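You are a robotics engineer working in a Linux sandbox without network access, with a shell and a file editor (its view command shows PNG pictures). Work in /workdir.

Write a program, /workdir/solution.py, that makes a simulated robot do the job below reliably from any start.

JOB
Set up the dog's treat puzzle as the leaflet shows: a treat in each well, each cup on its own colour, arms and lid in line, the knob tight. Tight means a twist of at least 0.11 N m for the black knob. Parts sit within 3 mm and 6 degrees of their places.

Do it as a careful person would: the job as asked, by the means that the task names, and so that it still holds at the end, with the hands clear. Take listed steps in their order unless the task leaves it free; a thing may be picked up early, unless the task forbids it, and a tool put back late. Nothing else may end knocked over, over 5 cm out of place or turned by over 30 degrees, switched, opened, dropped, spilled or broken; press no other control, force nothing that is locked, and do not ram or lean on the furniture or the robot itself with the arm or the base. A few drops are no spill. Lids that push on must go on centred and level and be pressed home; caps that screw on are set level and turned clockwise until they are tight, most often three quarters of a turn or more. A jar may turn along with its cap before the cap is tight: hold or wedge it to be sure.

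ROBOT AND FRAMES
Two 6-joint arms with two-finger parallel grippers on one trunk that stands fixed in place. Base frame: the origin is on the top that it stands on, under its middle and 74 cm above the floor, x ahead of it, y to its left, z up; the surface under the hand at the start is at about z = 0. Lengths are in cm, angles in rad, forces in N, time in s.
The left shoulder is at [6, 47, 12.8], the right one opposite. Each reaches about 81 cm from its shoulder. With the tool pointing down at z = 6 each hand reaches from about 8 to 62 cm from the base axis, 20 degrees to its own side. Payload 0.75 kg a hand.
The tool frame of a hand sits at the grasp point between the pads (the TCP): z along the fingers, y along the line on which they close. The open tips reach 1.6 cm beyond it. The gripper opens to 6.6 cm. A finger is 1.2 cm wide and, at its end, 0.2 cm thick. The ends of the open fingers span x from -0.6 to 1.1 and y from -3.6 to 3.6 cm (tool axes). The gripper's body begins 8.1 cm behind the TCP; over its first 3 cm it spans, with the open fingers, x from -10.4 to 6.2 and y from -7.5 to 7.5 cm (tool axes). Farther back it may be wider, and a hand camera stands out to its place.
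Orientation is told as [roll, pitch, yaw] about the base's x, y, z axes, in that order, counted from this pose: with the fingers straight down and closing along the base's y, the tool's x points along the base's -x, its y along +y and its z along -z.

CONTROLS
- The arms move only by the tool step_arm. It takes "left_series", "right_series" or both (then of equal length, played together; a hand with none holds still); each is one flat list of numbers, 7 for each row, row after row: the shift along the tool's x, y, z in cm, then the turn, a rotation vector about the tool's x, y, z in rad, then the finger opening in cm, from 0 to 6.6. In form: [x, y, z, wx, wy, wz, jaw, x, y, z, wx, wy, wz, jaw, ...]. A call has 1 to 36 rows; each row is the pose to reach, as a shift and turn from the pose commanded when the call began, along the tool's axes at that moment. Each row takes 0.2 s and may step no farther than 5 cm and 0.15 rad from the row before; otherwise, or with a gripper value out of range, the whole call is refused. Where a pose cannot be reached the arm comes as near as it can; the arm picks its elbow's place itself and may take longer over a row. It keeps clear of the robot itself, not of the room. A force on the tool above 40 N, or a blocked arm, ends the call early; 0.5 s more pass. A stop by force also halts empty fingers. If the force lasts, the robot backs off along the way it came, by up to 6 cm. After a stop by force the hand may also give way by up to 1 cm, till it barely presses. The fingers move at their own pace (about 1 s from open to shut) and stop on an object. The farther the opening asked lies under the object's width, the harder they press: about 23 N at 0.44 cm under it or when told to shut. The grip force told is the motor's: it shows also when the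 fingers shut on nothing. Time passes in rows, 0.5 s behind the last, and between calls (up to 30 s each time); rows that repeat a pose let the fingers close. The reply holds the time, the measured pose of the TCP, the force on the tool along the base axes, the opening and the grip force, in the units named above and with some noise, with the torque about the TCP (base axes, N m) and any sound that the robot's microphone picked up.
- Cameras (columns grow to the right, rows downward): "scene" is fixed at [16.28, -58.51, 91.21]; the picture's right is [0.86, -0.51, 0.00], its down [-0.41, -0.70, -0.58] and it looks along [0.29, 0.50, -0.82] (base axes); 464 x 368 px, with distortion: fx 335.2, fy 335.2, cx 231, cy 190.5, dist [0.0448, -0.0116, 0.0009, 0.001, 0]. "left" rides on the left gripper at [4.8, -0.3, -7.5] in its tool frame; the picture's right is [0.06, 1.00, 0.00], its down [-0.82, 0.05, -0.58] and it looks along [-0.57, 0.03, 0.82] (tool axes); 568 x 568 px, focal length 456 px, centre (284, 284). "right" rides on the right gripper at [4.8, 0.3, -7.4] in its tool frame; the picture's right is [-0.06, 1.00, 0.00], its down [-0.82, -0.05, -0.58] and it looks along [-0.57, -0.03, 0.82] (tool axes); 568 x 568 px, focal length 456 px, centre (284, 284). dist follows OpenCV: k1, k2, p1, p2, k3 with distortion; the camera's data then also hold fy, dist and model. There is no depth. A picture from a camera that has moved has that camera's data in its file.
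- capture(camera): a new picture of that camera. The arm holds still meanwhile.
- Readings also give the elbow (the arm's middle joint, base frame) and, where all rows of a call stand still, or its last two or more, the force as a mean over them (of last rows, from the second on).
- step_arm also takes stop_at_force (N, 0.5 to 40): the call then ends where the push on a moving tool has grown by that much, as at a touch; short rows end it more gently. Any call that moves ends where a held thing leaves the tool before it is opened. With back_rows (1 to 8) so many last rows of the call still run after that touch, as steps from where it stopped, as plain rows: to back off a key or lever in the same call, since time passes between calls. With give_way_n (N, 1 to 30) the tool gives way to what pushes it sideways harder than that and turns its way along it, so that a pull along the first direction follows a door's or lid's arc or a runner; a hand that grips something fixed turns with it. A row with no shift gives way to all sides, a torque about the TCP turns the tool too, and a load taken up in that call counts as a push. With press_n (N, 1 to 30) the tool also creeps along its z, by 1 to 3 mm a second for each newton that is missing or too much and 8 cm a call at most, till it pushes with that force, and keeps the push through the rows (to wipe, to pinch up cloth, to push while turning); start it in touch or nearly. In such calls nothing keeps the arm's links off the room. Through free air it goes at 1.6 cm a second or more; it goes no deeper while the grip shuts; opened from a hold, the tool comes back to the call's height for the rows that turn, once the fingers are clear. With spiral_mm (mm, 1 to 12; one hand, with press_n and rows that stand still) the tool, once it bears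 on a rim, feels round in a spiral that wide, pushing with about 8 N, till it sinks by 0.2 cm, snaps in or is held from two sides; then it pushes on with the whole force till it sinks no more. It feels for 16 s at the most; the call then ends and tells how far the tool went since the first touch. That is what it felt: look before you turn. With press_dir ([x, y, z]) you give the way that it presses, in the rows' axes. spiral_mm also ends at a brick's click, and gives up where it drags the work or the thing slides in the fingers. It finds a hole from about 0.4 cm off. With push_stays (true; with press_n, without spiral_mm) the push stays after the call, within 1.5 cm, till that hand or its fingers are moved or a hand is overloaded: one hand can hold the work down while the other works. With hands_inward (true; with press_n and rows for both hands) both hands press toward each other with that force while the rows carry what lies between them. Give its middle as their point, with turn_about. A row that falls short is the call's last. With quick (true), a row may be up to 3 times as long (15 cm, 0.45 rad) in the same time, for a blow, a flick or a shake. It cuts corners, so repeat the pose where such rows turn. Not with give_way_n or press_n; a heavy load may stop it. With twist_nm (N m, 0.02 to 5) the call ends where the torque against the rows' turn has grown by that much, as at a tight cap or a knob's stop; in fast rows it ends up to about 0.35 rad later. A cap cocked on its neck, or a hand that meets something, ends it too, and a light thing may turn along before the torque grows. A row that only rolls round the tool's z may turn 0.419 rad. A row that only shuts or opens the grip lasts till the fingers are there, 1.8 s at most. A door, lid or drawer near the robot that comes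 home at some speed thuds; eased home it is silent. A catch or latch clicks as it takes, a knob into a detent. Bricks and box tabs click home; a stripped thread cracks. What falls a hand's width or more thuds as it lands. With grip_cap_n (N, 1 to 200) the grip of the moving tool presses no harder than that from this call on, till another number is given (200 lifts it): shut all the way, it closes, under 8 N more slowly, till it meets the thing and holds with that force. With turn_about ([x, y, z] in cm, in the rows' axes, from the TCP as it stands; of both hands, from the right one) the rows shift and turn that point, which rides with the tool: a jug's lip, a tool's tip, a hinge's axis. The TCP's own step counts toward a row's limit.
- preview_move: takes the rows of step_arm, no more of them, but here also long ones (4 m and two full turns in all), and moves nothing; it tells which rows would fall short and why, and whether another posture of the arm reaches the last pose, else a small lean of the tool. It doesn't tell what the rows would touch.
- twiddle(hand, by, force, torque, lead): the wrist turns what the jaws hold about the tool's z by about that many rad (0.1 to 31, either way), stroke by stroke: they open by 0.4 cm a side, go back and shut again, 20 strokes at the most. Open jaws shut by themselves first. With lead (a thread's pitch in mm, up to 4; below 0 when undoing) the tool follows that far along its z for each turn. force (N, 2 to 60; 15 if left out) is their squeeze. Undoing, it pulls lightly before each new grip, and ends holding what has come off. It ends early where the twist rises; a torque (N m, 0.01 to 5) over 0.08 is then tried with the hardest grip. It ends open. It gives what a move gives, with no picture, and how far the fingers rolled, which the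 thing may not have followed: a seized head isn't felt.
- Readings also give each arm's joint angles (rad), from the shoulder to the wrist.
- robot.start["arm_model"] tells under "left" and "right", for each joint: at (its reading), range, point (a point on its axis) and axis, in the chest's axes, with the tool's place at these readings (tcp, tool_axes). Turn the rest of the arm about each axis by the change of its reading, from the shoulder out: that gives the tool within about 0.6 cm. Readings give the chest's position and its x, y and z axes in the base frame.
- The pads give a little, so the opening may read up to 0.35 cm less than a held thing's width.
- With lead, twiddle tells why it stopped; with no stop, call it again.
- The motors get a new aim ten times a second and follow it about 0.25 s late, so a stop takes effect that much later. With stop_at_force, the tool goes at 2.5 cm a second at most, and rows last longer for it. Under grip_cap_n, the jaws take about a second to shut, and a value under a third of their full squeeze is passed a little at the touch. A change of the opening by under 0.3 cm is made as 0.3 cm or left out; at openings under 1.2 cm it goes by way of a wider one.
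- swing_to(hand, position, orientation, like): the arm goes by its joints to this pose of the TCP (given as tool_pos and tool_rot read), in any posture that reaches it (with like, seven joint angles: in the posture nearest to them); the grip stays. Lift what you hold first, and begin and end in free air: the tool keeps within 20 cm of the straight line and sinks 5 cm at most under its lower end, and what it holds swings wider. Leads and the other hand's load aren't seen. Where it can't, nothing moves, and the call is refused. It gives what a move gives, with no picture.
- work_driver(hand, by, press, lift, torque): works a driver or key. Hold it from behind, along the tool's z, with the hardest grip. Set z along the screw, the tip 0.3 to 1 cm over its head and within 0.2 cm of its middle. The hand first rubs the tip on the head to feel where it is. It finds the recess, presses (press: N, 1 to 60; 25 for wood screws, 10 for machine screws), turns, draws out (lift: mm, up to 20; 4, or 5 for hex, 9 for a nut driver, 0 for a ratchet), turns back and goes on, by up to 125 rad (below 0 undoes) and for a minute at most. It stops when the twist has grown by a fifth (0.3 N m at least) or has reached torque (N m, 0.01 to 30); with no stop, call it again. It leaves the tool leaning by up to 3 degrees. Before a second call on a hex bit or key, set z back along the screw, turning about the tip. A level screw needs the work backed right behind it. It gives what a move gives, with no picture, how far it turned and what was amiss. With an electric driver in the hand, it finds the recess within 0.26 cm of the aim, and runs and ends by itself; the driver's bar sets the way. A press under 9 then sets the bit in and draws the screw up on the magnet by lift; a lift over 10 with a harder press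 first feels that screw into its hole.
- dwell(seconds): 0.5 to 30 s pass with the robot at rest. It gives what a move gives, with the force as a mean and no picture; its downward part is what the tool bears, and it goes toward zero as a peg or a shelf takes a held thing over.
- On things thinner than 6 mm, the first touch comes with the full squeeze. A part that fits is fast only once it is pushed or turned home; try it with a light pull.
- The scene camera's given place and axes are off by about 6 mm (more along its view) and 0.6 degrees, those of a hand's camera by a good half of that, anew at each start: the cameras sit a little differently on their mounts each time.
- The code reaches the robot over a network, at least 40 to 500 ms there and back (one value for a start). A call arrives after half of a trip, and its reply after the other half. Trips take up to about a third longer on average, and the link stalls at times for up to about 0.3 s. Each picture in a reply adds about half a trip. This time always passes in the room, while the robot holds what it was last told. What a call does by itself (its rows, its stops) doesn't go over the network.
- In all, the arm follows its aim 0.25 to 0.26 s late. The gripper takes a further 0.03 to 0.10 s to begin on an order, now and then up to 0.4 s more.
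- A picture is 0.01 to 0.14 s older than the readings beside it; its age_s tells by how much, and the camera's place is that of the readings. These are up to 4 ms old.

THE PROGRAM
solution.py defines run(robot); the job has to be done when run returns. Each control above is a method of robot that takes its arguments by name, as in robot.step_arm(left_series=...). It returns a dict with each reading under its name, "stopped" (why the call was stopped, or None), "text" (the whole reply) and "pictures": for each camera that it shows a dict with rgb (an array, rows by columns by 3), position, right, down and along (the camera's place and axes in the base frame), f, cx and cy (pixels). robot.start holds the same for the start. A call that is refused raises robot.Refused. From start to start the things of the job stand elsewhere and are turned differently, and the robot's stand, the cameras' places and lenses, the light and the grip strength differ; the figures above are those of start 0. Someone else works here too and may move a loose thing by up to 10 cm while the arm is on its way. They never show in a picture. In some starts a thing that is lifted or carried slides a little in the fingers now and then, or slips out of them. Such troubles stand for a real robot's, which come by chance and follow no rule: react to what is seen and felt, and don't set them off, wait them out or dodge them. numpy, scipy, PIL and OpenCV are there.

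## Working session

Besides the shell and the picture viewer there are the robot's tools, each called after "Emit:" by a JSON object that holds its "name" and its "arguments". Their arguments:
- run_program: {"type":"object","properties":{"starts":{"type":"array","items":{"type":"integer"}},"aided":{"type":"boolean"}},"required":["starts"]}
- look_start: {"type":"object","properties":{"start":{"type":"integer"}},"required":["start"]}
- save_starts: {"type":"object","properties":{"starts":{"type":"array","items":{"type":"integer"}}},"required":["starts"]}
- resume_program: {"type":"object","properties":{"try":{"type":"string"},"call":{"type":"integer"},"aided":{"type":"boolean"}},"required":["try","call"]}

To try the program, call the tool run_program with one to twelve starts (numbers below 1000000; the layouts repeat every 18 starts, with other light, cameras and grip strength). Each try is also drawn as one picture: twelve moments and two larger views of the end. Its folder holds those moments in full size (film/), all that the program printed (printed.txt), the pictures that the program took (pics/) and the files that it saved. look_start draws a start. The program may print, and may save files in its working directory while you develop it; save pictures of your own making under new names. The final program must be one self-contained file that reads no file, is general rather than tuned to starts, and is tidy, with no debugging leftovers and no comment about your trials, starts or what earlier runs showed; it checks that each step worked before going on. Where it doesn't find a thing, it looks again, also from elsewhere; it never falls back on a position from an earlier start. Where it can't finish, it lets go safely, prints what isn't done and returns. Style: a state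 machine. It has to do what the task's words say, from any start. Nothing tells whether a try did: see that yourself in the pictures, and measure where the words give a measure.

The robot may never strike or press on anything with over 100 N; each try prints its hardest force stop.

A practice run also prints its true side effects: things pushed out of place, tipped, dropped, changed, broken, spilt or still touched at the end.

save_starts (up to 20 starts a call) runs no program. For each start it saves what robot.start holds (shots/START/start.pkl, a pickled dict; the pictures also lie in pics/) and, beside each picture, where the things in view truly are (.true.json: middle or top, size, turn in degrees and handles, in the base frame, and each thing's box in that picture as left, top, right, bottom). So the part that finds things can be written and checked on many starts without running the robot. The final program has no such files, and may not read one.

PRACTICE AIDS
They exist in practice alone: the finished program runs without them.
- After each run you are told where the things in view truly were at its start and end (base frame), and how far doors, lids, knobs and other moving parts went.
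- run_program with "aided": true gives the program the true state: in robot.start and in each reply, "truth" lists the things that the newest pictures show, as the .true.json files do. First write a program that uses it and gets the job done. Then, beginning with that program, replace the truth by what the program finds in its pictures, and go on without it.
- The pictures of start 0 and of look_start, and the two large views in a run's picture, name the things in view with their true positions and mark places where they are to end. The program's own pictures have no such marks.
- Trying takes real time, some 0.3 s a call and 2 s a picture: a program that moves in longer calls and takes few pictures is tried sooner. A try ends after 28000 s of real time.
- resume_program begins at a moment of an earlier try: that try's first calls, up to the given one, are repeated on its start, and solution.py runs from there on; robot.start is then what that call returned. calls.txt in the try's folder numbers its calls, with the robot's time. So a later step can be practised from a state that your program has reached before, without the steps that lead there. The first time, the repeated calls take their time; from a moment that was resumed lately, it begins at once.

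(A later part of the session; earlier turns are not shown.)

```bash
cd /workdir && wc -l src/*.py && cat src/a_head.py src/b_parts.py
```

```text
   99 src/a_head.py
  131 src/b_parts.py
  322 src/c_vision.py
  185 src/d_arm.py
  255 src/e_hand.py
  251 src/f_scene.py
  101 src/g_rig.py
  568 src/h_job.py
 1912 total
"""Sets up the dog's treat puzzle with two soft arms and their hand cameras.

Lengths are in cm, angles in rad. A pose is a pair (position, rotation matrix); the
origin of a part is the middle of its underside. The arms' readings are some degrees
off, so each hand is calibrated on its own fingers and on the puzzle board, and every
grasp and placement is aimed from a fresh close picture.
"""
from dataclasses import dataclass, field, replace
from itertools import chain, product, takewhile

import cv2
import numpy as np
from numpy.linalg import norm
from scipy import ndimage
from scipy.spatial.transform import Rotation

# ---------------------------------------------------------------- geometry

UP = np.array([0.0, 0.0, 1.0])
DOWN = np.diag([-1.0, 1.0, -1.0])


def rz(a):
    c, s = np.cos(a), np.sin(a)
    return np.array([[c, -s, 0.0], [s, c, 0.0], [0.0, 0.0, 1.0]])


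def ry(a):
    c, s = np.cos(a), np.sin(a)
    return np.array([[c, 0.0, s], [0.0, 1.0, 0.0], [-s, 0.0, c]])


def rexp(w):
    return cv2.Rodrigues(np.array(w, float))[0]


def rlog(R):
    return Rotation.from_matrix(R).as_rotvec()


def wrap(a, period=2 * np.pi):
    return (a + period / 2) % period - period / 2


def heading(R):
    """Turn about the vertical of a part, or of a tool that points downward."""
    return np.arctan2(-R[0, 1], R[1, 1])


def lean(R):
    return np.arccos(min(1.0, abs(R[2, 2])))


def attitude(yaw, tilt=0.0):
    """Tool axes with level jaws and the fingers tilted towards the heading yaw."""
    return rz(yaw) @ ry(-tilt) @ DOWN


def compose(a, b):
    return a[0] + a[1] @ b[0], a[1] @ b[1]


def invert(a):
    return -a[1].T @ a[0], a[1].T


def apply(pose, points):
    return pose[0] + np.asarray(points) @ pose[1].T


def raised(pose, dz):
    return pose[0] + dz * UP, pose[1]


def backed(tool, distance):
    """The tool's pose, drawn back along its fingers."""
    return tool[0] - distance * tool[1][:, 2], tool[1]


def upright(x, y, z, yaw=0.0):
    return np.array([x, y, z], float), rz(yaw)


def circle(radius, z=0.0, x=0.0, y=0.0, n=48):
    t = np.arange(n) * 2 * np.pi / n
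    return np.c_[x + radius * np.cos(t), y + radius * np.sin(t), np.full(n, z)]


def slab(half_x, half_y, corner, levels):
    """Hull points of a rounded box; levels are pairs (height, inset)."""
    return np.vstack([circle(corner - inset, z, sx * (half_x - corner), sy * (half_y - corner), n=24)
                      for z, inset in levels for sx in (-1, 1) for sy in (-1, 1)])


def turned(levels):
    """Hull points of a round thing; levels are pairs (height, radius)."""
    return np.vstack([circle(radius, z) for z, radius in levels])


# ---------------------------------------------------------------- the things

@dataclass
class Shape:
    colour: str
    half_length: float
    half_width: float
    height: float
    hull: np.ndarray
    outline: np.ndarray = None                      # what shows as its colour, if not the hull
    holes: list = field(default_factory=list)       # (x, radius) of rims in the top face
    spots: list = field(default_factory=list)       # (x, y, colour) of discs on the top face
    bite: float = 1.0                               # fingertips this far below the top
    pad: float = 0.25                               # held this far along the tool's x
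    squeeze: float = 15.0                           # N
    roughness: float = 0.0                          # how far flutes stray from the hull

    def __post_init__(self):
        self.is_round = self.half_length == self.half_width
        if self.is_round:
            self.top = np.vstack([circle(self.half_width * k, self.height, n=n) for k, n in ((1, 16), (0.5, 6))])
        else:
            self.top = np.array([(x, y, self.height) for x in np.linspace(-1, 1, 21) * self.half_length
                                 for y in np.linspace(-1, 1, 7) * self.half_width])


BOARD_TOP = 2.3
POST_TOP = 10.3
KNOB_LOOSE, KNOB_HOME = 9.85, 9.1                   # its underside before and after it is screwed down
RING_TOP = 3.0
TRAY_TOP = 0.4
SPOT_RADIUS = 2.9
SPOTS = {"red": (-11.5, -6.2), "yellow": (11.5, -6.2), "blue": (11.5, 6.2), "green": (-11.5, 6.2)}
ARM_WELL = 4.8
ARM_WELL_DEPTH = 1.8
BORE = (0.0, 0.65)


def arm_shape(colour):
    hull = slab(7.27, 2.365, 1.05, [(0.0, 0.0), (2.3, 0.0)])
    return Shape(colour, 7.25, 2.4, 2.3, hull, holes=[BORE, (-ARM_WELL, 1.58), (ARM_WELL, 1.58)], bite=1.9, squeeze=20.0)


def cup_shape(colour):
    return Shape(colour, 2.3, 2.3, 3.8, turned([(0.0, 2.3), (3.5, 2.3), (3.8, 2.15)]), bite=2.0, squeeze=10.0)


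BOARD = Shape("wood", 15.5, 10.0, BOARD_TOP, slab(15.5, 10.0, 2.5, [(0.0, 0.0), (2.15, 0.0), (BOARD_TOP, 0.15)]),
              spots=[(x, y, colour) for colour, (x, y) in SPOTS.items()])
POST = Shape("wood", 0.6, 0.6, POST_TOP, turned([(BOARD_TOP, 0.6), (POST_TOP, 0.6)]))
SUNK_TREAT = Shape(None, 1.2, 1.2, 1.5, circle(1.17, 1.5))
SHAPES = {
    "spacer": Shape("pale", 1.8, 1.8, 0.9, turned([(0.0, 1.72), (0.08, 1.8), (0.82, 1.8), (0.9, 1.72)]),
                    outline=circle(1.775, 0.9), bite=0.72),
    "orange arm": arm_shape("orange"),
    "teal arm": arm_shape("teal"),
    "lid": Shape("purple", 7.25, 2.4, 1.2, slab(7.24, 2.335, 1.1, [(0.0, 0.0), (1.1, 0.0), (1.2, 0.09)]),
                 holes=[BORE], squeeze=20.0),
    "knob": Shape("dark", 1.7, 1.7, 2.8, turned([(0.0, 1.1), (1.5, 1.65), (2.57, 1.65), (2.8, 1.42)]),
                  bite=1.6, pad=0.0, roughness=0.08),
    "treat": Shape("brown", 1.2, 1.2, 1.6, turned([(0.0, 1.12), (0.1, 1.18), (1.5, 1.18), (1.6, 1.08)]),
                   bite=0.7, squeeze=5.0),
    **{colour + " cup": cup_shape(colour) for colour in SPOTS},
}


@dataclass(eq=False)
class Step:
    """One line of the leaflet: a kind of part and its seat, in the board's frame."""
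    name: str
    where: str
    seat: tuple
    entry: float                # from this height down its underside is guided
    rim: float = 0.0            # the fingertips stay above this
    carrier: "Step" = None      # the arm whose well is the seat


def leaflet():
    steps, z = [], BOARD_TOP
    for name in ("spacer", "orange arm", "teal arm", "lid", "knob"):
        layer = Step(name, "on the post", (0.0, 0.0, KNOB_LOOSE if name == "knob" else z), POST_TOP)
        z += SHAPES[name].height
        steps.append(layer)
        steps += [Step("treat", "in the " + name, (x, 0.0, z - ARM_WELL_DEPTH), z, z, layer)
                  for x, _ in SHAPES[name].holes[1:]]
    steps += [Step("treat", f"in the {colour} well", (x, y, BOARD_TOP), RING_TOP, RING_TOP)
              for colour, (x, y) in SPOTS.items()]
    steps += [Step(colour + " cup", "on its colour", (x, y, BOARD_TOP), BOARD_TOP + SHAPES["treat"].height)
              for colour, (x, y) in SPOTS.items()]
    return steps


FULL_OPENING = 6.6
TIP = np.array([0.3, 0.0, 1.6])                     # between the fingertips, in the tool frame


def finger_edge(opening, side):
    """The corners that outline a finger in its hand's camera, in the tool frame."""
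    corners = np.array([[1.74, 1.56, -2.4], [0.815, 0.166, 1.6], [0.815, 0.0, 1.6],
                        [-0.172, 0.0, 1.6], [-1.586, 0.387, -2.4]])
    return (corners + [0.0, opening / 2, 0.0]) * [1.0, side, 1.0]


def tip_level(tool):
    return apply(tool, TIP)[2] - 0.55 * abs(tool[1][2, 0])


def grip_pose(shape, pose, yaw, tilt, along):
    """The tool's pose when it holds an upright part, some way along it from its middle."""
    axes = attitude(yaw, tilt)
    middle = pose[0] + along * rz(yaw)[:, 0] + (shape.height - shape.bite / 2 + 0.45 * abs(np.sin(tilt))) * UP
    return middle - axes @ [shape.pad, 0.0, TIP[2] - shape.bite / 2 / np.cos(tilt)], axes


def gripper_gap(points, tool, opening):
    """Least distance from points to the fingers, the gripper's body and its camera."""
    x, y, z = apply(invert(tool), points[points[:, 2] > tip_level(tool) - 0.05]).T
    y, back = np.abs(y), TIP[2] - z
    fingers = [-back, back - 10, opening / 2 - y, y - opening / 2 - 0.2 - 0.37 * back,
               x - 0.9 - 0.25 * back, -0.3 - 0.36 * back - x]
    body = [z + 8.1, -24 - z, y - 7.5, x - 6.2, -10.4 - x]
    camera = [z + 6.5, -14 - z, y - 2.5, x - 7.5, 3.0 - x]
    return min(np.max(sides, axis=0).min(initial=20.0) for sides in (fingers, body, camera))


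def part_gap(points, shape, pose):
    """Least distance from points to a carried part."""
    x, y, z = apply(invert(pose), points).T
    return np.max([np.abs(x) - shape.half_length, np.abs(y) - shape.half_width, -z], axis=0).min(initial=20.0)
```

```bash
cd /workdir && cat src/c_vision.py
```

```text
# ---------------------------------------------------------------- vision

TABLE_TINT = np.array([0.80, 0.91, 1.0])


def sample(image, uv, how=cv2.INTER_LINEAR):
    """Image values at an array of pixels that has two or three axes."""
    grid = np.asarray(uv, np.float32)
    if grid.ndim == 2:
        return sample(image, grid[:, None], how)[:, 0]
    return cv2.remap(image, grid, None, how, borderMode=cv2.BORDER_REPLICATE)


def table_gains(pictures):
    """White balance that gives the table, which fills most of these pictures, its own tint."""
    pixels = np.vstack([p["rgb"][:300:4, 120:450:4].reshape(-1, 3) for p in pictures]).astype(float)
    pixels = pixels[(pixels.min(1) > 70) & (pixels.max(1) < 245)]
    gains = TABLE_TINT / np.median(pixels / pixels[:, 2:], axis=0)
    return gains / gains.mean()


def colour_masks(image):
    """Which pixels may belong to each colour of thing; glare makes all of them paler."""
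    soft = cv2.GaussianBlur(image, (0, 0), 0.8)
    h, s, v = cv2.split(cv2.cvtColor(soft, cv2.COLOR_RGB2HSV))
    warmth = (soft[..., 0] + 1) / (soft[..., 2] + 1)
    table = (h > 185) & (h < 240) & (warmth < 0.94) & (s < 0.37) & (v > 45)
    bright = np.percentile(v, 80)
    level = np.median(v[table & (v > 0.5 * bright)]) if np.mean(table & (v > 0.5 * bright)) > 0.03 else 0.8 * bright
    lit = v > 28
    return {
        "table": table & (v > 0.42 * level),
        "red": lit & ((h < 15) | (h > 340)) & (s > np.where(v > 200, 0.22, 0.36)),
        "orange": lit & (h > 6) & (h < np.where(v > 225, 46, 36)) & (s > np.interp(h, [29, 35], [0.3, 0.38])),
        "brown": lit & (h > 8) & (h < 36) & (s > 0.33),
        "wood": ((h > 22) & (h < 70) & (s > 0.14) & (v > 0.4 * level)) | ((warmth > 0.99) & (s < 0.2) & (v > 200)),
        "yellow": lit & (h > 39) & (h < 68) & (s > np.interp(h, [42, 50, 57], [0.55, 0.38, 0.27])),
        "green": lit & (h > 90) & (h < 160) & (s > 0.2),
        "teal": lit & (h > 160) & (h < 194) & (s > 0.2),
        "blue": lit & (h > 202) & (h < 235) & (s > 0.39),
        "purple": lit & (h > 250) & (h < 305) & (s > 0.17),
        "pale": (warmth > np.where(v > 225, 0.915, 0.95)) & (s < 0.22) & (v > 0.75 * level),
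        "dark": (v < 0.25 * level) | ((v < 0.58 * level) & (s < 0.2)),
    }


class View:
    """A picture with the poses of its camera and of the tool that carries it."""

    def __init__(self, picture, gains, reading, tool, camera):
        self.reading, self.tool, self.camera = reading, tool, camera
        self.image = np.minimum(picture["rgb"] * gains, 255 * gains.min()).astype(np.float32)
        self.focal = picture["f"]
        self.centre = np.array([picture["cx"], picture["cy"]]) - 0.5
        self.size = np.array(self.image.shape[1::-1])
        self.masks = {name: mask.astype(np.float32) for name, mask in colour_masks(self.image).items()}
        self.hidden = np.zeros(self.image.shape[:2], np.uint8)

    def project(self, points):
        q = (points - self.camera[0]) @ self.camera[1]
        return q[..., :2] / np.maximum(q[..., 2:], 0.5) * self.focal + self.centre

    def on_plane(self, uv, z):
        rays = np.c_[(uv - self.centre) / self.focal, np.ones(len(uv))] @ self.camera[1].T
        return self.camera[0] + rays * ((z - self.camera[0][2]) / np.minimum(rays[:, 2:], -0.05))

    def cover(self, points, margin=0, onto=None):
        """Mask of the convex body with these points."""
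        mask = np.zeros_like(self.hidden) if onto is None else onto
        hull = cv2.convexHull(np.clip(self.project(points), -8000, 8000).round().astype(np.int32))
        cv2.fillConvexPoly(mask, hull, 1)
        if margin:
            cv2.polylines(mask, [hull], True, 1, 2 * margin)
        return mask

    def hide_fingers(self, opening):
        for side in (-1, 1):
            edge = finger_edge(opening, side)
            far = np.vstack([edge[0] + 0.95 * (edge[0] - edge[1]), edge[4] + 1.6 * (edge[4] - edge[3])])
            self.cover(apply(self.tool, np.vstack([edge, far, far + [0.0, 3.0 * side, 0.0]])), 4, self.hidden)

    def shows(self, uv, hidden=None):
        inside = np.all((uv > 1) & (uv < self.size - 2), axis=-1)
        return inside & (sample(self.hidden if hidden is None else hidden, uv, cv2.INTER_NEAREST) == 0)

    def jacobian(self, points, normals, pivot):
        """How points move along picture normals when they are shifted, and turned about a pivot."""
        q = (points - self.camera[0]) @ self.camera[1]
        g = np.c_[normals, -(normals * q[:, :2]).sum(1) / q[:, 2]] * (self.focal / q[:, 2:])
        g = g @ self.camera[1].T
        return np.c_[g, np.cross(points - pivot, g)]


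def loop_edges(view, loop, count):
    """Even samples of a closed convex loop of points, with outward normals in the picture."""
    loop = np.vstack([loop, loop[:1]])
    along = np.r_[0.0, np.cumsum(norm(np.diff(loop, axis=0), axis=1))]
    at = (np.arange(count) + 0.5) / count * along[-1]
    points, ahead = (np.column_stack([np.interp(t, along, c) for c in loop.T]) for t in (at, at + 1e-3))
    front = (points - view.camera[0]) @ view.camera[1][:, 2] > 1.5
    uv = view.project(points)
    step = view.project(ahead) - uv
    normals = np.c_[step[:, 1], -step[:, 0]] / (norm(step, axis=1, keepdims=True) + 1e-12)
    normals *= np.sign(((uv - uv.mean(0)) * normals).sum(1))[:, None]
    return points[front], normals[front]


def model_edges(view, shape, pose):
    """Groups (points, normals, colour inside or None, is the outline) that the thing should show."""
    body = apply(pose, shape.hull if shape.outline is None else shape.outline)
    hull = cv2.convexHull(view.project(body).astype(np.float32), returnPoints=False)[:, 0]
    points, normals = loop_edges(view, body[hull], 60 if shape.is_round else 140)
    if shape.spots:
        top = points[:, 2] > pose[0][2] + 0.8 * shape.height
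        points, normals = points[top], normals[top]
    groups = [(points, normals, shape.colour, True)]
    for x, radius in shape.holes:
        groups.append((*loop_edges(view, apply(pose, circle(radius, shape.height, x)), 36), None, False))
    for x, y, colour in shape.spots:
        groups.append((*loop_edges(view, apply(pose, circle(SPOT_RADIUS, shape.height, x, y)), 48), colour, False))
    return [group for group in groups if len(group[0])]


def edge_offsets(view, uv, normals, colour, reach, is_fine, hidden):
    """Where the edge lies along each normal: (offset in pixels, is in view, was found)."""
    steps = np.linspace(-reach, reach, 4 * int(reach) + 1)
    line = uv[:, None] + steps[None, :, None] * normals[:, None]
    seen = view.shows(line, hidden).all(1)
    if colour is not None:
        share = sample(view.masks[colour], line)
        starts, ends = share[:, :3].max(1) > 0.5, share[:, -2:].max(1) < 0.5
    if colour is None or is_fine:
        profile = sample(view.image, line)
        outer = profile[:, -2:].mean(1)
        contrast = profile[:, :2].mean(1) - outer
        if colour not in (None, "pale", "dark"):    # blind to shadows on the ground
            contrast -= outer * ((contrast * outer).sum(1) / ((outer ** 2).sum(1) + 1))[:, None]
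        size = norm(contrast, axis=1)
        share = np.clip(np.einsum("nsc,nc->ns", profile - outer[:, None], contrast) / (size[:, None] ** 2 + 1e-6), 0, 1)
        found = size > (22 if colour is None else np.where(starts, np.where(ends, 8, 16), 40))
    else:
        share, found = np.maximum.accumulate(share[:, ::-1], axis=1)[:, ::-1], starts & ends
    return (share.mean(1) - 0.5) * (2 * reach + 0.5), seen, seen & found


@dataclass
class Fit:
    pose: tuple
    twist: np.ndarray           # shift and turn from the guess, about the pivot
    information: np.ndarray     # of the twist, from the picture alone
    seen: float                 # share of the model's edges that is in view
    match: float                # share of those that the picture bears out

    def slack(self, lever):
        """How far the picture leaves a thing open to slide or, at a lever, to turn on its plane."""
        scale = np.array([1.0, 1.0, 1 / lever])
        planar = self.information[np.ix_([0, 1, 5], [0, 1, 5])] * np.outer(scale, scale)
        return max(np.linalg.eigvalsh(planar)[0], 1e-6) ** -0.5


def fit_shape(view, shape, guess, spread, reach=14, axes=np.eye(3), pivot=None, hidden=None):
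    """Moves a shape from a guessed pose onto its edges in the picture.

    spread holds the expected errors of the guess: three shifts and three turns along axes.
    """
    pivot = guess[0] if pivot is None else pivot
    basis = np.kron(np.eye(2), axes)
    prior = np.diag(np.r_[np.zeros(6), 1 / 0.4 ** 2])
    prior[:6, :6] = basis @ np.diag(1 / np.square(spread)) @ basis.T
    state, pose = np.zeros(7), guess    # the seventh is how much the outline is blurred outward
    rough = round(shape.roughness * view.focal / norm(guess[0] + shape.height * UP - view.camera[0]))
    if shape.colour is None:
        reach = min(reach, 0.3 * np.ptp(view.project(apply(guess, shape.hull)), axis=0).min())
    for window in [r for r in (28, 20, 14, 14, 9, 6, 4) if r <= reach] + [4, 3, 3]:
        is_fine, window = window < 5, window + rough
        rows, offsets, seen, found = [], [], [], []
        for points, normals, colour, is_outline in model_edges(view, shape, pose):
            uv = view.project(points)
            if colour is None and window > max(6, 0.3 * np.ptp(uv, axis=0).min()):
                continue
            offset, in_view, ok = edge_offsets(view, uv, normals, colour, window, is_fine, hidden)
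            rows.append(np.c_[view.jacobian(points, normals, pivot + state[:3]), np.full(len(points), is_outline)])
            offsets.append(offset - state[6] * is_outline)
            seen.append(in_view)
            found.append(ok)
        if not rows:
            return Fit(guess, np.zeros(6), np.zeros((6, 6)), 0.0, 0.0)
        rows, offsets, seen, found = map(np.concatenate, (rows, offsets, seen, found))
        step, noise = np.zeros(7), max(1.0, window / 5, rough)
        for scale in (window, window / 2, window / 4, window / 4):
            weights = found / (1 + ((offsets - rows @ step) / (scale + rough)) ** 2) / noise ** 2
            information = rows.T @ (rows * weights[:, None])
            step = np.linalg.solve(information + prior, rows.T @ (weights * offsets) - prior @ state)
        state += step
        turn = rexp(state[3:6])
        pose = pivot + state[:3] + turn @ (guess[0] - pivot), turn @ guess[1]
    good = found & (np.abs(offsets - rows @ step) < 1.3 + rough)
    information = information[:6, :6] - np.outer(information[:6, 6], information[6, :6]) / (information + prior)[6, 6]
    return Fit(pose, state[:6], information, seen.mean(), good.sum() / max(seen.sum(), 1))


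def blobs(view, colour, z, least_area, hidden):
    """Patches of a colour, each as points on the plane at height z, with its area there."""
    mask = cv2.morphologyEx(np.uint8(view.masks[colour] * (hidden == 0)), cv2.MORPH_OPEN, np.ones((3, 3)))
    for contour in cv2.findContours(mask, cv2.RETR_CCOMP, cv2.CHAIN_APPROX_NONE)[0]:
        if len(contour) > 24 and cv2.contourArea(contour, True) < 0:
            rim = np.float32(view.on_plane(contour[:, 0].astype(float), z)[:, :2])
            area = cv2.contourArea(rim)
            if area > least_area and np.abs(rim).max() < 110:
                yield rim, area


def share_of(view, colour, points, hidden=None):
    """Share of those points in view that show a colour; 0 if there are hardly any."""
    uv = view.project(points)
    seen = view.shows(uv, hidden)
    return sample(view.masks[colour], uv)[seen].mean() if seen.sum() >= 4 else 0.0


def share_around(view, colour, shape, pose, hidden):
    """Share of a colour in a band round a thing."""
    body = apply(pose, shape.hull)
    width = max(2, round(0.5 * view.focal / norm(pose[0] - view.camera[0])))
    band = (view.cover(body, 2 * width) > view.cover(body, width)) & (hidden == 0)
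    return view.masks[colour][band].mean() if band.any() else 0.0


def fit_standing(view, shape, guess, slack, hidden):
    """Fits an upright thing that is expected within slack of a pose."""
    reach = view.focal * min(slack, 0.9) / norm(guess[0] - view.camera[0])
    spread = [2 * slack, 2 * slack, 0.15, 1e-3, 1e-3, 1e-3 if shape.is_round else 0.3 * slack]
    return fit_shape(view, shape, guess, spread, reach, hidden=hidden)


def fit_sunk_treat(view, seat, hidden):
    """Fits the top of a treat in its well: an even brown disc within a gap of another shade."""
    def distinctness(pose):
        rings = [view.project(apply(pose, circle(radius, SUNK_TREAT.height))) for radius in (0.6, 1.05, 1.28)]
        seen = view.shows(np.array(rings), hidden).all(0)
        core, inner, outer = (sample(view.image, ring)[seen] for ring in rings)
        inside, outside = (np.minimum(norm(ring - core, axis=1) / (norm(core, axis=1) + 1), 0.3) for ring in (inner, outer))
        return (outside - inside).sum() / max(seen.sum(), 16)

    guesses = [compose(seat, upright(x, y, 0.0)) for x, y in product(np.linspace(-0.4, 0.4, 9), repeat=2)]
    fit = fit_shape(view, SUNK_TREAT, max(guesses, key=distinctness), [0.2, 0.2, 0.15, 0.003, 0.003, 0.003], 4, hidden=hidden)
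    is_brown = share_of(view, "brown", apply(fit.pose, circle(0.7, SUNK_TREAT.height)), hidden) > 0.6
    return fit if is_brown and fit.match > 0.8 else replace(fit, match=0.0)


def find_parts(view, name, z, hidden):
    """Fits of all upright parts of a kind that the picture shows standing at height z."""
    shape = SHAPES[name]
    footprint = 4 * shape.half_length * shape.half_width
    level = shape.height * (1.0 if shape.outline is not None else 0.6)
    fits = []
    for rim, area in blobs(view, shape.colour, z + level, 0.3 * footprint, hidden):
        (x, y), (a, b), angle = cv2.minAreaRect(rim)
        if area > 4 * footprint or max(a, b) > 2 * shape.half_length + 3 * shape.height:
            continue
        yaw, unseen = np.radians(angle + 90 * (b > a)), shape.half_length - max(a, b) / 2
        shifts = (-unseen, 0.0, unseen) if unseen > 0.4 and not shape.is_round else (0.0,)
        guesses = [upright(x + shift * np.cos(yaw), y + shift * np.sin(yaw), z, yaw) for shift in shifts]
        best = max((fit_standing(view, shape, guess, 1.0, hidden) for guess in guesses), key=lambda fit: fit.match)
        if best.match > 0.6 and best.seen > 0.45 and abs(best.twist[2]) < 0.7:
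            fits.append(best)
    return fits


def board_spots(view, hidden):
    """The coloured discs on wood: (area, middle, place on the board)."""
    for colour, place in SPOTS.items():
        for rim, area in blobs(view, colour, BOARD_TOP, 7.0, hidden):
            middle, radius = cv2.minEnclosingCircle(rim)
            if radius < 5.5 and share_of(view, "wood", circle(radius + 0.4, BOARD_TOP, *middle), hidden) > 0.45:
                yield area, np.array(middle), np.array(place)


def guess_board(spots):
    """Board poses that pairs of discs suggest."""
    spots = sorted(spots, key=lambda spot: -spot[0])
    for i, (_, a, place_a) in enumerate(spots):
        for _, b, place_b in spots[:i]:
            apart, true_apart = complex(*(a - b)), complex(*(place_a - place_b))
            if abs(true_apart) > 0 and abs(abs(apart / true_apart) - 1) < 0.2:
                yaw = np.angle(apart / true_apart)
                yield upright(*((a + b) / 2 - rz(yaw)[:2, :2] @ (place_a + place_b) / 2), 0.0, yaw)


def fit_mount(view, opening):
    """The camera's shift on its mount, from the outline of the open fingers; None if unclear.

    The view has the tool frame for its world.
    """
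    grey = view.image.max(2)
    home, shift, share = view.camera, np.zeros(3), np.linspace(0.08, 0.92, 16)[:, None]
    for reach in (45, 30, 15, 8, 4, 3, 3):
        view.camera = home[0] + shift, home[1]
        rows, offsets = [], []
        for side in (-1, 1):
            corners = finger_edge(opening, side)
            for k in (0, 2, 3):
                a, b = corners[k], corners[k + 1]
                points = a + share * (b - a)
                step = np.diff(view.project(np.array([a, b])), axis=0)[0]
                normals = np.tile(side * np.array([-step[1], step[0]]) / norm(step), (len(points), 1))
                steps = np.linspace(-reach, reach, 4 * reach + 1)
                line = view.project(points)[:, None] + steps[None, :, None] * normals[:, None]
                profile = sample(grey, line)
                dark, light = profile[:, :2].mean(1, keepdims=True), profile[:, -2:].mean(1, keepdims=True)
                ok = view.shows(line).all(1) & (dark[:, 0] < 0.55 * light[:, 0]) & (light[:, 0] > 70)
                inside = np.clip((light - profile) / (light - dark + 1e-6), 0, 1)
                inside = inside > 0.5 if reach > 4 else inside
                rows.append(-view.jacobian(points, normals, np.zeros(3))[ok, :3])
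                offsets.append(((inside.mean(1) - 0.5) * (2 * reach + 0.5))[ok])
        rows, offsets, step = np.vstack(rows), np.concatenate(offsets), np.zeros(3)
        for scale in (reach, reach / 2, reach / 4):
            weights = 1 / (1 + ((offsets - rows @ step) / scale) ** 2)
            step = np.linalg.solve(rows.T @ (rows * weights[:, None]) + 5 * np.eye(3), rows.T @ (weights * offsets))
        shift += step
    return shift if np.sum(np.abs(offsets - rows @ step) < 1.2) > 55 else None
```

```bash
cd /workdir && cat src/d_arm.py src/e_hand.py
```

```text
# ---------------------------------------------------------------- the arms

class Arm:
    """Kinematics of one arm, in the frame of its own readings."""

    LEAST_BEND = 0.24

    def __init__(self, start, name):
        model = start["arm_model"][name]
        points = np.array(model["point"])
        upper = points[3] - points[1]
        self.shoulder = points[1] + start["chest position"]
        self.upper, self.fore, self.hand = norm(upper), norm(points[5] - points[3]), norm(model["tcp"] - points[5])
        self.bend = np.arctan2(np.cross(UP, upper) @ model["axis"][1], upper[2]) - model["at"][1]
        self.limits = np.array(model["range"])[[0, 1, 3, 4, 5, 6]]
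        self.side = np.sign(self.shoulder[1])

    def forward(self, q):
        swivel = rz(q[0])
        fore = swivel @ ry(q[1] + q[2])
        tool = fore @ rz(q[3]) @ ry(q[4]) @ rz(q[5])
        upper = swivel @ ry(q[1] + self.bend)
        return self.shoulder + self.upper * upper[:, 2] + self.fore * fore[:, 2] + self.hand * tool[:, 2], tool

    def inverse(self, pose):
        wrist = pose[0] - self.hand * pose[1][:, 2] - self.shoulder
        cosine = (wrist @ wrist - self.upper ** 2 - self.fore ** 2) / (2 * self.upper * self.fore)
        elbow = np.arccos(np.clip(cosine, -1.0, 1.0))
        swivel = np.arctan2(wrist[1], wrist[0])
        lift = (np.arctan2(norm(wrist[:2]), wrist[2]) - self.bend
                - np.arctan2(self.fore * np.sin(elbow), self.upper + self.fore * np.cos(elbow)))
        w = (rz(swivel) @ ry(lift + elbow + self.bend)).T @ pose[1]
        return np.array([swivel, lift, elbow + self.bend, np.arctan2(w[1, 2], w[0, 2]),
                         np.arccos(np.clip(w[2, 2], -1.0, 1.0)), np.arctan2(w[2, 1], -w[2, 0])])

    def margin(self, q):
        """How far the joints are from their limits and the elbow from being stretched."""
        elbow = 0.4 * (q[2] - self.bend - self.LEAST_BEND)
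        return min((q - self.limits[:, 0]).min(), (self.limits[:, 1] - q).min(), elbow)

    def loads(self, q):
        """Levers of the weight about shoulder and elbow, as shares of the longest."""
        fore, hand = np.sin(q[1] + q[2]), np.sin(q[1] + q[2] + q[4])
        return np.array([0.55 * np.sin(q[1] + self.bend) + 0.35 * fore + 0.1 * hand, 0.8 * fore + 0.2 * hand])

    def crowds_foot(self, tool):
        """The robot keeps a low gripper off the arm's foot; only the camera's side may come close."""
        body = tool[0] - 7.0 * tool[1][:, 2]
        is_narrow = abs(wrap(heading(tool[1]) - self.azimuth(body))) < 0.15 and tool[1][2, 0] > -0.01
        return norm((body - self.shoulder)[:2]) < (15.5 if is_narrow else 18.3)

    def azimuth(self, point):
        return np.arctan2(point[1] - self.shoulder[1], point[0] - self.shoulder[0])

    def to_polar(self, pose):
        """Azimuth and radius about the shoulder, height, heading from the azimuth, and lean."""
        azimuth, yaw = self.azimuth(pose[0]), heading(pose[1])
        return np.r_[azimuth, norm((pose[0] - self.shoulder)[:2]), pose[0][2], wrap(yaw - azimuth),
                     rlog(rz(-yaw) @ pose[1] @ DOWN)]

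    def from_polar(self, v):
        position = np.r_[self.shoulder[:2] + v[1] * np.array([np.cos(v[0]), np.sin(v[0])]), v[2]]
        return position, rz(v[0] + v[3]) @ rexp(v[4:]) @ DOWN

    def outlook(self, azimuth, radius, z, tilt):
        return self.from_polar(np.r_[azimuth, radius, z, 0.0, 0.0, -tilt, 0.0])

    def within_reach(self, pose, spare=0.0):
        """The pose, drawn in towards the shoulder as far as the arm's length demands."""
        wrist = pose[0] - self.hand * pose[1][:, 2] - self.shoulder
        longest = (self.upper + self.fore) * np.cos(self.LEAST_BEND / 2) - spare
        excess = norm(wrist[:2]) - np.sqrt(max(longest ** 2 - wrist[2] ** 2, 100.0))
        return pose[0] - max(excess, 0.0) * np.r_[wrist[:2], 0.0] / norm(wrist[:2]), pose[1]

    def path(self, waypoints, step=3.0):
        """Poses that swing round the shoulder through the waypoints and slow down at the end."""
        corners = [self.to_polar(pose) for pose in waypoints]
        points = corners[:1]
        for a, b in zip(corners, corners[1:]):
            d = b - a
            rows = max(norm([d[0] * max(a[1], b[1]), d[1], d[2]]) / step, (abs(d[0] + d[3]) + norm(d[4:])) / 0.09)
            points += list(np.linspace(a, b, int(np.ceil(rows - 1e-3)) + 1)[1:])
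        points = points + corners[-1:] if len(points) == 1 else points
        points.insert(-1, 0.3 * points[-2] + 0.7 * points[-1])
        return [self.within_reach(self.from_polar(v)) for v in points[1:]]


class Friction:
    """Kalman filter over how far an arm's joints trail their command.

    Per joint: the middle of its dead band, and the band's width as a share of the usual.
    """

    SLIP = np.array([2.0, 3.0, 3.0, 2.5, 2.5, 2.5]) / 1000
    SPREAD = np.array([4.0, 12.0, 8.0, 4.0, 5.0, 4.0]) / 1000

    def __init__(self, arm):
        self.arm = arm
        self.state = np.r_[np.zeros(6), np.ones(6)]
        self.cov = np.diag(np.r_[self.SPREAD, [0.3] * 6] ** 2)

    def usual(self, q):
        """Middle and half width of the dead bands; both grow with the arm's reach."""
        radius = norm((self.arm.forward(q)[0] - self.arm.shoulder)[:2])
        middle = [0.0, np.interp(radius, [25, 60], [-1.0, -28.0]), 0.0, 0.0, 0.0, 0.0]
        band = [4.5, np.interp(radius, [25, 52], [7.0, 12.0]), 7.5, 3.0, 3.5, 4.5]
        return np.array(middle) / 1000, np.array(band) / 1000

    def lag(self, q, way):
        middle, band = self.usual(q)
        return middle + self.state[:6] + way * band * self.state[6:]

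    def reset(self):
        self.state[:6], self.cov[:6], self.cov[:, :6] = 0.0, 0.0, 0.0
        self.cov[:6, :6] = np.diag(2 * self.SPREAD) ** 2

    def learn(self, start, q, aim, way):
        """Takes in a move from start to q, which drove the joints the given ways towards aim."""
        self.cov[:6, :6] += np.diag(self.SPREAD ** 2 * (0.01 + norm(q - start) ** 2))
        surprise = aim - q - self.lag(q, way)
        driven = (way != 0) & ((way * (q - start) > 0.002) | (way * surprise > 0))
        stretch = 0.04 / (self.arm.upper * np.sin(max(q[2] - self.arm.bend, 0.2) / 2))
        play = stretch * np.array([0.0, -0.5, 1.0, 0.0, -0.5, 0.0])
        noise = (np.diag(self.SLIP ** 2) + np.outer(play, play))[np.ix_(driven, driven)]
        slope = np.c_[np.eye(6), np.diag(way * self.usual(q)[1])][driven]
        gain = self.cov @ slope.T @ np.linalg.inv(slope @ self.cov @ slope.T + noise)
        self.state += gain @ surprise[driven]
        self.state[6:] = np.clip(self.state[6:], 0.3, 2.5)
        self.cov -= gain @ slope @ self.cov


class Calibration:
    """Kalman filter over the errors of both arms and the pose of the board.

    Per arm: six joint offsets, two sags, the shift of its foot, and shift and turn of its camera.
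    """

    SPREAD = np.r_[0.02, 0.012, 0.012, 0.05, 0.025, 0.05, 0.01, 0.01, 0.3, 0.3, 0.2, [0.04] * 3, [0.006] * 3]
    VIEW_NOISE = np.diag(np.square([0.04] * 3 + [0.002] * 3))
    BOARD_DRIFT = (0.05, 0.05, 0.002)
    SIZE = len(SPREAD)

    def __init__(self):
        self.state = np.zeros(2 * self.SIZE + 3)
        self.cov = np.diag(np.square(np.r_[self.SPREAD, self.SPREAD, 1.0, 1.0, 1.0]))

    def of(self, index, state=None):
        return (self.state if state is None else state)[index * self.SIZE:(index + 1) * self.SIZE]

    @property
    def board(self):
        x, y, yaw = self.state[-3:]
        return upright(x, y, 0.0, yaw)

    def update(self, hand, view, fit, known):
        """Takes in a fit of the board, made about the view's tool point; False if it makes no sense."""
        pivot, camera = view.tool[0], view.camera
        weight = fit.information @ np.linalg.inv(np.eye(6) + self.VIEW_NOISE @ fit.information)

        def miss(state):
            x, y, yaw = state[-3:]
            expected = compose(camera, compose(invert(hand.poses(view.reading, state)[1]), upright(x, y, 0.0, yaw)))
            change = compose(fit.pose, invert(expected))
            return np.r_[apply(change, pivot) - pivot, rlog(change[1])]

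        for has_moved in (False, True)[not known:]:
            prior, cov = self.state.copy(), self.cov.copy()
            if has_moved:
                prior[-3:] = *fit.pose[0][:2], heading(fit.pose[1])
            cov[-3:, -3:] += np.diag(np.square([5.0, 5.0, 0.3] if has_moved else self.BOARD_DRIFT))
            state, firmness = prior, np.linalg.inv(cov)
            for _ in range(2):
                residual = miss(state)
                slope = np.column_stack([(residual - miss(state + 1e-4 * e)) / 1e-4 for e in np.eye(len(state))])
                cov = np.linalg.inv(firmness + slope.T @ weight @ slope)
                state = prior + cov @ slope.T @ weight @ (residual + slope @ (state - prior))
            residual = miss(state)
            self.strain = residual @ weight @ residual + (state - prior) @ firmness @ (state - prior)
            if self.strain < 50:
                self.state, self.cov = state, (cov + cov.T) / 2
                view.tool, view.camera = hand.poses(view.reading)
                return True
        return False


class Setback(Exception):
    """Something went wrong that another try may mend."""


class Hand:
    """An arm with its gripper and camera, moved by calibrated poses."""

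    STICKY = np.array([2.0, 2.0, 2.0, 1.8, 1.8, 5.0]) / 1000    # smaller joint steps are left out
    LEAN = 0.02
    SLIPS = [(0.0, -0.25, 0.0), (0.0, -0.6, 0.0), (0.0, 0.35, 0.0), (0.6, 0.0, 0.0), (-0.6, 0.0, 0.0)]    # x, z, pitch
    SWINGS = list(product([0.0], (0.0, -0.4), (0.15, -0.15, 0.35, -0.35)))

    def __init__(self, robot, index, name, calibration):
        self.robot, self.index, self.name, self.calibration = robot, index, name, calibration
        self.arm = Arm(robot.start, name)
        self.friction = Friction(self.arm)
        self.note(robot.start)
        self.mount = compose(invert(self.reading), self.camera_of(robot.start["pictures"][name]))
        self.mount_shift = np.zeros(3)
        self.gains = np.ones(3)
        self.jaw, self.load = FULL_OPENING, None
        self.forget_command()

    # what the readings mean

    @staticmethod
    def camera_of(picture):
        u, _, v = np.linalg.svd(np.c_[picture["right"], picture["down"], picture["along"]])
        return np.array(picture["position"], float), u @ v

    def note(self, reply):
        axes = Rotation.from_euler("xyz", reply[self.name + "_tool_rot"]).as_matrix() @ DOWN
        self.reading = np.array(reply[self.name + "_tool_pos"], float), axes
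        self.opening = reply[self.name + "_opening"]
        self.twist = -axes[:, 2] @ reply[self.name + "_moment"] / max(abs(axes[2, 2]), 0.5)

    @property
    def joints(self):
        return self.arm.inverse(self.reading)

    @property
    def tool(self):
        return self.tool_at(self.joints)

    def offsets(self, q, errors):
        return errors[:6] + np.r_[0.0, errors[6:8] * self.arm.loads(q), 0.0, 0.0, 0.0]

    def tool_at(self, q, state=None):
        errors = self.calibration.of(self.index, state)
        position, axes = self.arm.forward(q + self.offsets(q, errors))
        return position + errors[8:11], axes

    def joints_for(self, pose):
        errors = self.calibration.of(self.index)
        q = self.arm.inverse((pose[0] - errors[8:11], pose[1]))
        return q - self.offsets(q, errors)

    def poses(self, reading, state=None):
        """The poses of tool and camera that belong to a reading."""
        errors = self.calibration.of(self.index, state)
        tool = self.tool_at(self.arm.inverse(reading), state)
        mount = self.mount[0] + self.mount_shift + errors[11:14], rexp(errors[14:17]) @ self.mount[1]
        return tool, compose(tool, mount)

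    def margin(self, pose):
        return self.arm.margin(self.joints_for(pose))

    # the camera

    def snap(self):
        return dict(self.robot.capture(camera=self.name)["pictures"][self.name], reading=self.reading)

    def view(self, picture):
        view = View(picture, self.gains, picture["reading"], *self.poses(picture["reading"]))
        view.hide_fingers(self.opening)
        return view

    def look(self):
        """A new view, in which the load is measured and then counts as hidden."""
        view = self.view(self.snap())
        if self.load:
            self.measure_load(view)
            view.cover(apply(compose(view.tool, self.load.pose), self.load.shape.hull), 4, view.hidden)
        return view

    def fits_round(self, shape):
        return -0.55 < self.opening - 2 * shape.half_width < 0.3

    def measure_load(self, view):
        """Finds how the load sits, also if it has slid or swung in the fingers."""
        shape, pose = self.load.shape, compose(view.tool, self.load.pose)
        if not self.fits_round(shape):
            raise Setback(f"the {self.load.name} has slipped out")
        pads = apply(view.tool, [shape.pad, 0.0, TIP[2] - shape.bite / 2])
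        model = replace(shape, colour=None, outline=None) if shape.is_round else shape
        turns = [0.003, 0.003, 0.003] if shape.is_round else [0.01, 0.05, 0.02]

        def attempt(shifts, x=0.0, z=0.0, pitch=0.0):
            turn = rexp(pitch * pose[1][:, 1])
            guess = pads + turn @ (pose[0] - pads) + pose[1] @ [x, 0.0, z], turn @ pose[1]
            return fit_shape(view, model, guess, shifts + turns, 14, pose[1], pads)

        best = attempt([0.3, 0.07, 0.08])
        score = best.match - 0.2 * (norm(best.twist[:3]) > 0.15)
        for x, z, pitch in self.SLIPS + self.SWINGS * (not shape.is_round):
            if score > 0.8:
                break
            fit = attempt([0.1, 0.07, 0.25], x, z, pitch)
            if fit.match > score + 0.1:
                best, score = fit, fit.match
        if best.match > 0.55:
            self.load.pose = compose(invert(view.tool), best.pose)
        return best

    def learn_camera(self, pictures):
        """Takes white balance and the camera's true place from pictures of the table with open fingers."""
        self.gains = table_gains(pictures)
        shifts = [fit_mount(View(picture, self.gains, None, None, self.mount), self.opening) for picture in pictures]
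        shifts = [shift for shift in shifts if shift is not None]
        if shifts:
            self.mount_shift = np.median(shifts, axis=0)
        return bool(shifts)

    # moving

    def forget_command(self):
        self.friction.reset()
        self.command = self.arm.forward(self.joints + self.friction.lag(self.joints, 0.0))

    def row(self, pose):
        shift, turn = compose(invert(self.command), pose)
        return [float(value) for value in (*shift, *rlog(turn), self.jaw)]

    def send(self, commands, **options):
        rows = [np.array(self.row(pose)) for pose in commands]
        parts = 1 + int(max(norm(rows[0][:3]) / 4.5, norm(rows[0][3:6]) / 0.14))
        rows[:0] = [rows[0] * ([k / parts] * 6 + [1.0]) for k in range(1, parts)]
        reply = self.robot.step_arm(**{self.name + "_series": np.concatenate(rows).tolist()}, **options)
        self.note(reply)
        self.command = commands[-1]
        if reply["stopped"] or "out of reach" in reply["text"]:
            self.forget_command()
        if reply["stopped"]:
            raise Setback(f"the {self.name} hand was stopped: {reply['stopped']}")

    def follow(self, targets, touching=False):
        """Plays joint targets, leading each joint that has to move by its friction."""
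        start, way, commands = self.joints, np.zeros(6), []
        last, aim = start.copy(), self.arm.inverse(self.command)
        for q in targets:
            moves = np.abs(q - last) > np.where(way * (q - last) > 0, 0.0, self.STICKY)
            way[moves], last[moves] = np.sign(q - last)[moves], q[moves]
            aim = np.where(way != 0, last + self.friction.lag(q, way), aim)
            commands.append(self.arm.forward(aim))
        self.send(commands)
        if not touching:
            self.friction.learn(start, self.joints, aim, way)
            if np.abs(self.friction.state[:6]).max() > 0.05:
                self.forget_command()

    def travel(self, path, touching=False):
        for i in range(0, len(path), 24):
            self.follow([self.joints_for(pose) for pose in path[i:i + 24]], touching)

    def roll(self, angle):
        """Turns the last joint alone."""
        calls = int(np.ceil(abs(angle) / 3.0))
        for _ in range(calls):
            turns = np.linspace(0.0, angle / calls, 2 + int(abs(angle) / calls / 0.3))[1:]
            self.follow(self.joints + np.outer(turns, np.eye(6)[5]), touching=True)

    def slide(self, pose, step=1.5):
        self.travel(self.arm.path([self.tool, pose], step))

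    def miss(self, pose, point):
        return apply(pose, point) - apply(self.tool, point)

    def nudge(self, pose, point, height=0.0, touching=False):
        """A short move that brings a point of the tool to where it is at a pose.

        The big joints move in jerks, so they stay where the wrist can make up for them.
        """
        start, q, goal = self.joints, self.joints_for(pose), apply(pose, point)

        def error(joints):
            tool = self.tool_at(joints)
            return np.r_[(goal - apply(tool, point))[:2], wrap(heading(pose[1]) - heading(tool[1]))]

        for stay in ([0, 1, 2], [1, 2], [0], []):
            end = q.copy()
            end[stay] = start[stay]
            slope = np.column_stack([(error(end) - error(end + 1e-4 * e)) / 1e-4 for e in np.eye(6)[3:]])
            end[3:] += np.linalg.solve(slope.T @ slope + 1e-3 * np.eye(3), slope.T @ error(end))
            tool = self.tool_at(end)
            if norm(rlog(pose[1].T @ tool[1])) < self.LEAN and (1 not in stay or abs(goal - apply(tool, point))[2] < height):
                break
        step = end - start
        rows = min(24, 1 + int(max(norm(pose[0] - self.tool[0]) / 0.5, np.abs(step).max() / 0.06)))
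        run_up = end - np.sign(step) * (np.abs(step) > self.STICKY) * [0.0, 0.0, 0.0, 0.012, 0.012, 0.0]
        small = 1 in stay and np.abs(step).max() < 0.01
        self.follow([run_up, run_up, end] if small else np.linspace(start, end, rows + 1)[1:], touching)

    def settle(self, pose, point, tolerance, height):
        """Nudges until a point of the tool is where it would be at the pose."""
        misses = []
        for _ in range(8):
            miss, turn = self.miss(pose, point), norm(rlog(pose[1].T @ self.tool[1]))
            if norm(miss[:2]) < tolerance and abs(miss[2]) < height and turn < 1.5 * self.LEAN:
                return
            misses.append(norm(miss))
            if len(misses) > 2 and min(misses[-2:]) > 0.8:
                break
            self.nudge(pose, point, height)
        miss = self.miss(pose, point)
        if norm(miss[:2]) > tolerance + 0.12 or abs(miss[2]) > height + 0.2:
            raise Setback(f"the {self.name} hand doesn't come to rest where it should")

    def feel_for_hole(self):
        """Presses the load down lightly and moves it in a small spiral until it sinks."""
        down = [float(value) for value in -self.command[1][2]]
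        series = {self.name + "_series": self.row(self.command) * 3}
        self.note(self.robot.step_arm(**series, press_n=4, spiral_mm=3, press_dir=down))
        self.forget_command()

    def shut(self, squeeze):
        self.jaw = 0.0
        self.send([self.command] * 2, grip_cap_n=squeeze)

    def open(self, opening):
        self.jaw = opening
        for _ in range(4):
            self.send([self.command] * 2)
            if self.opening > opening - 0.35:
                return
        raise Setback(f"the {self.name} fingers don't open")

    def let_go(self):
        if self.jaw == 0.0:
            self.open(min(self.opening + 1.5, FULL_OPENING))
        self.load = None

    def pause(self):
        self.send([self.command] * 3)

    def feel_twist(self):
        """The torque about the vertical that works against a clockwise turn."""
        self.pause()
        return self.twist

    def can_reach(self, pose):
        """Asks the robot, which also keeps clear of its own body."""
        row = self.row(self.arm.forward(self.joints_for(pose)))
        return "every row is in reach" in self.robot.preview_move(**{self.name + "_series": row})
```

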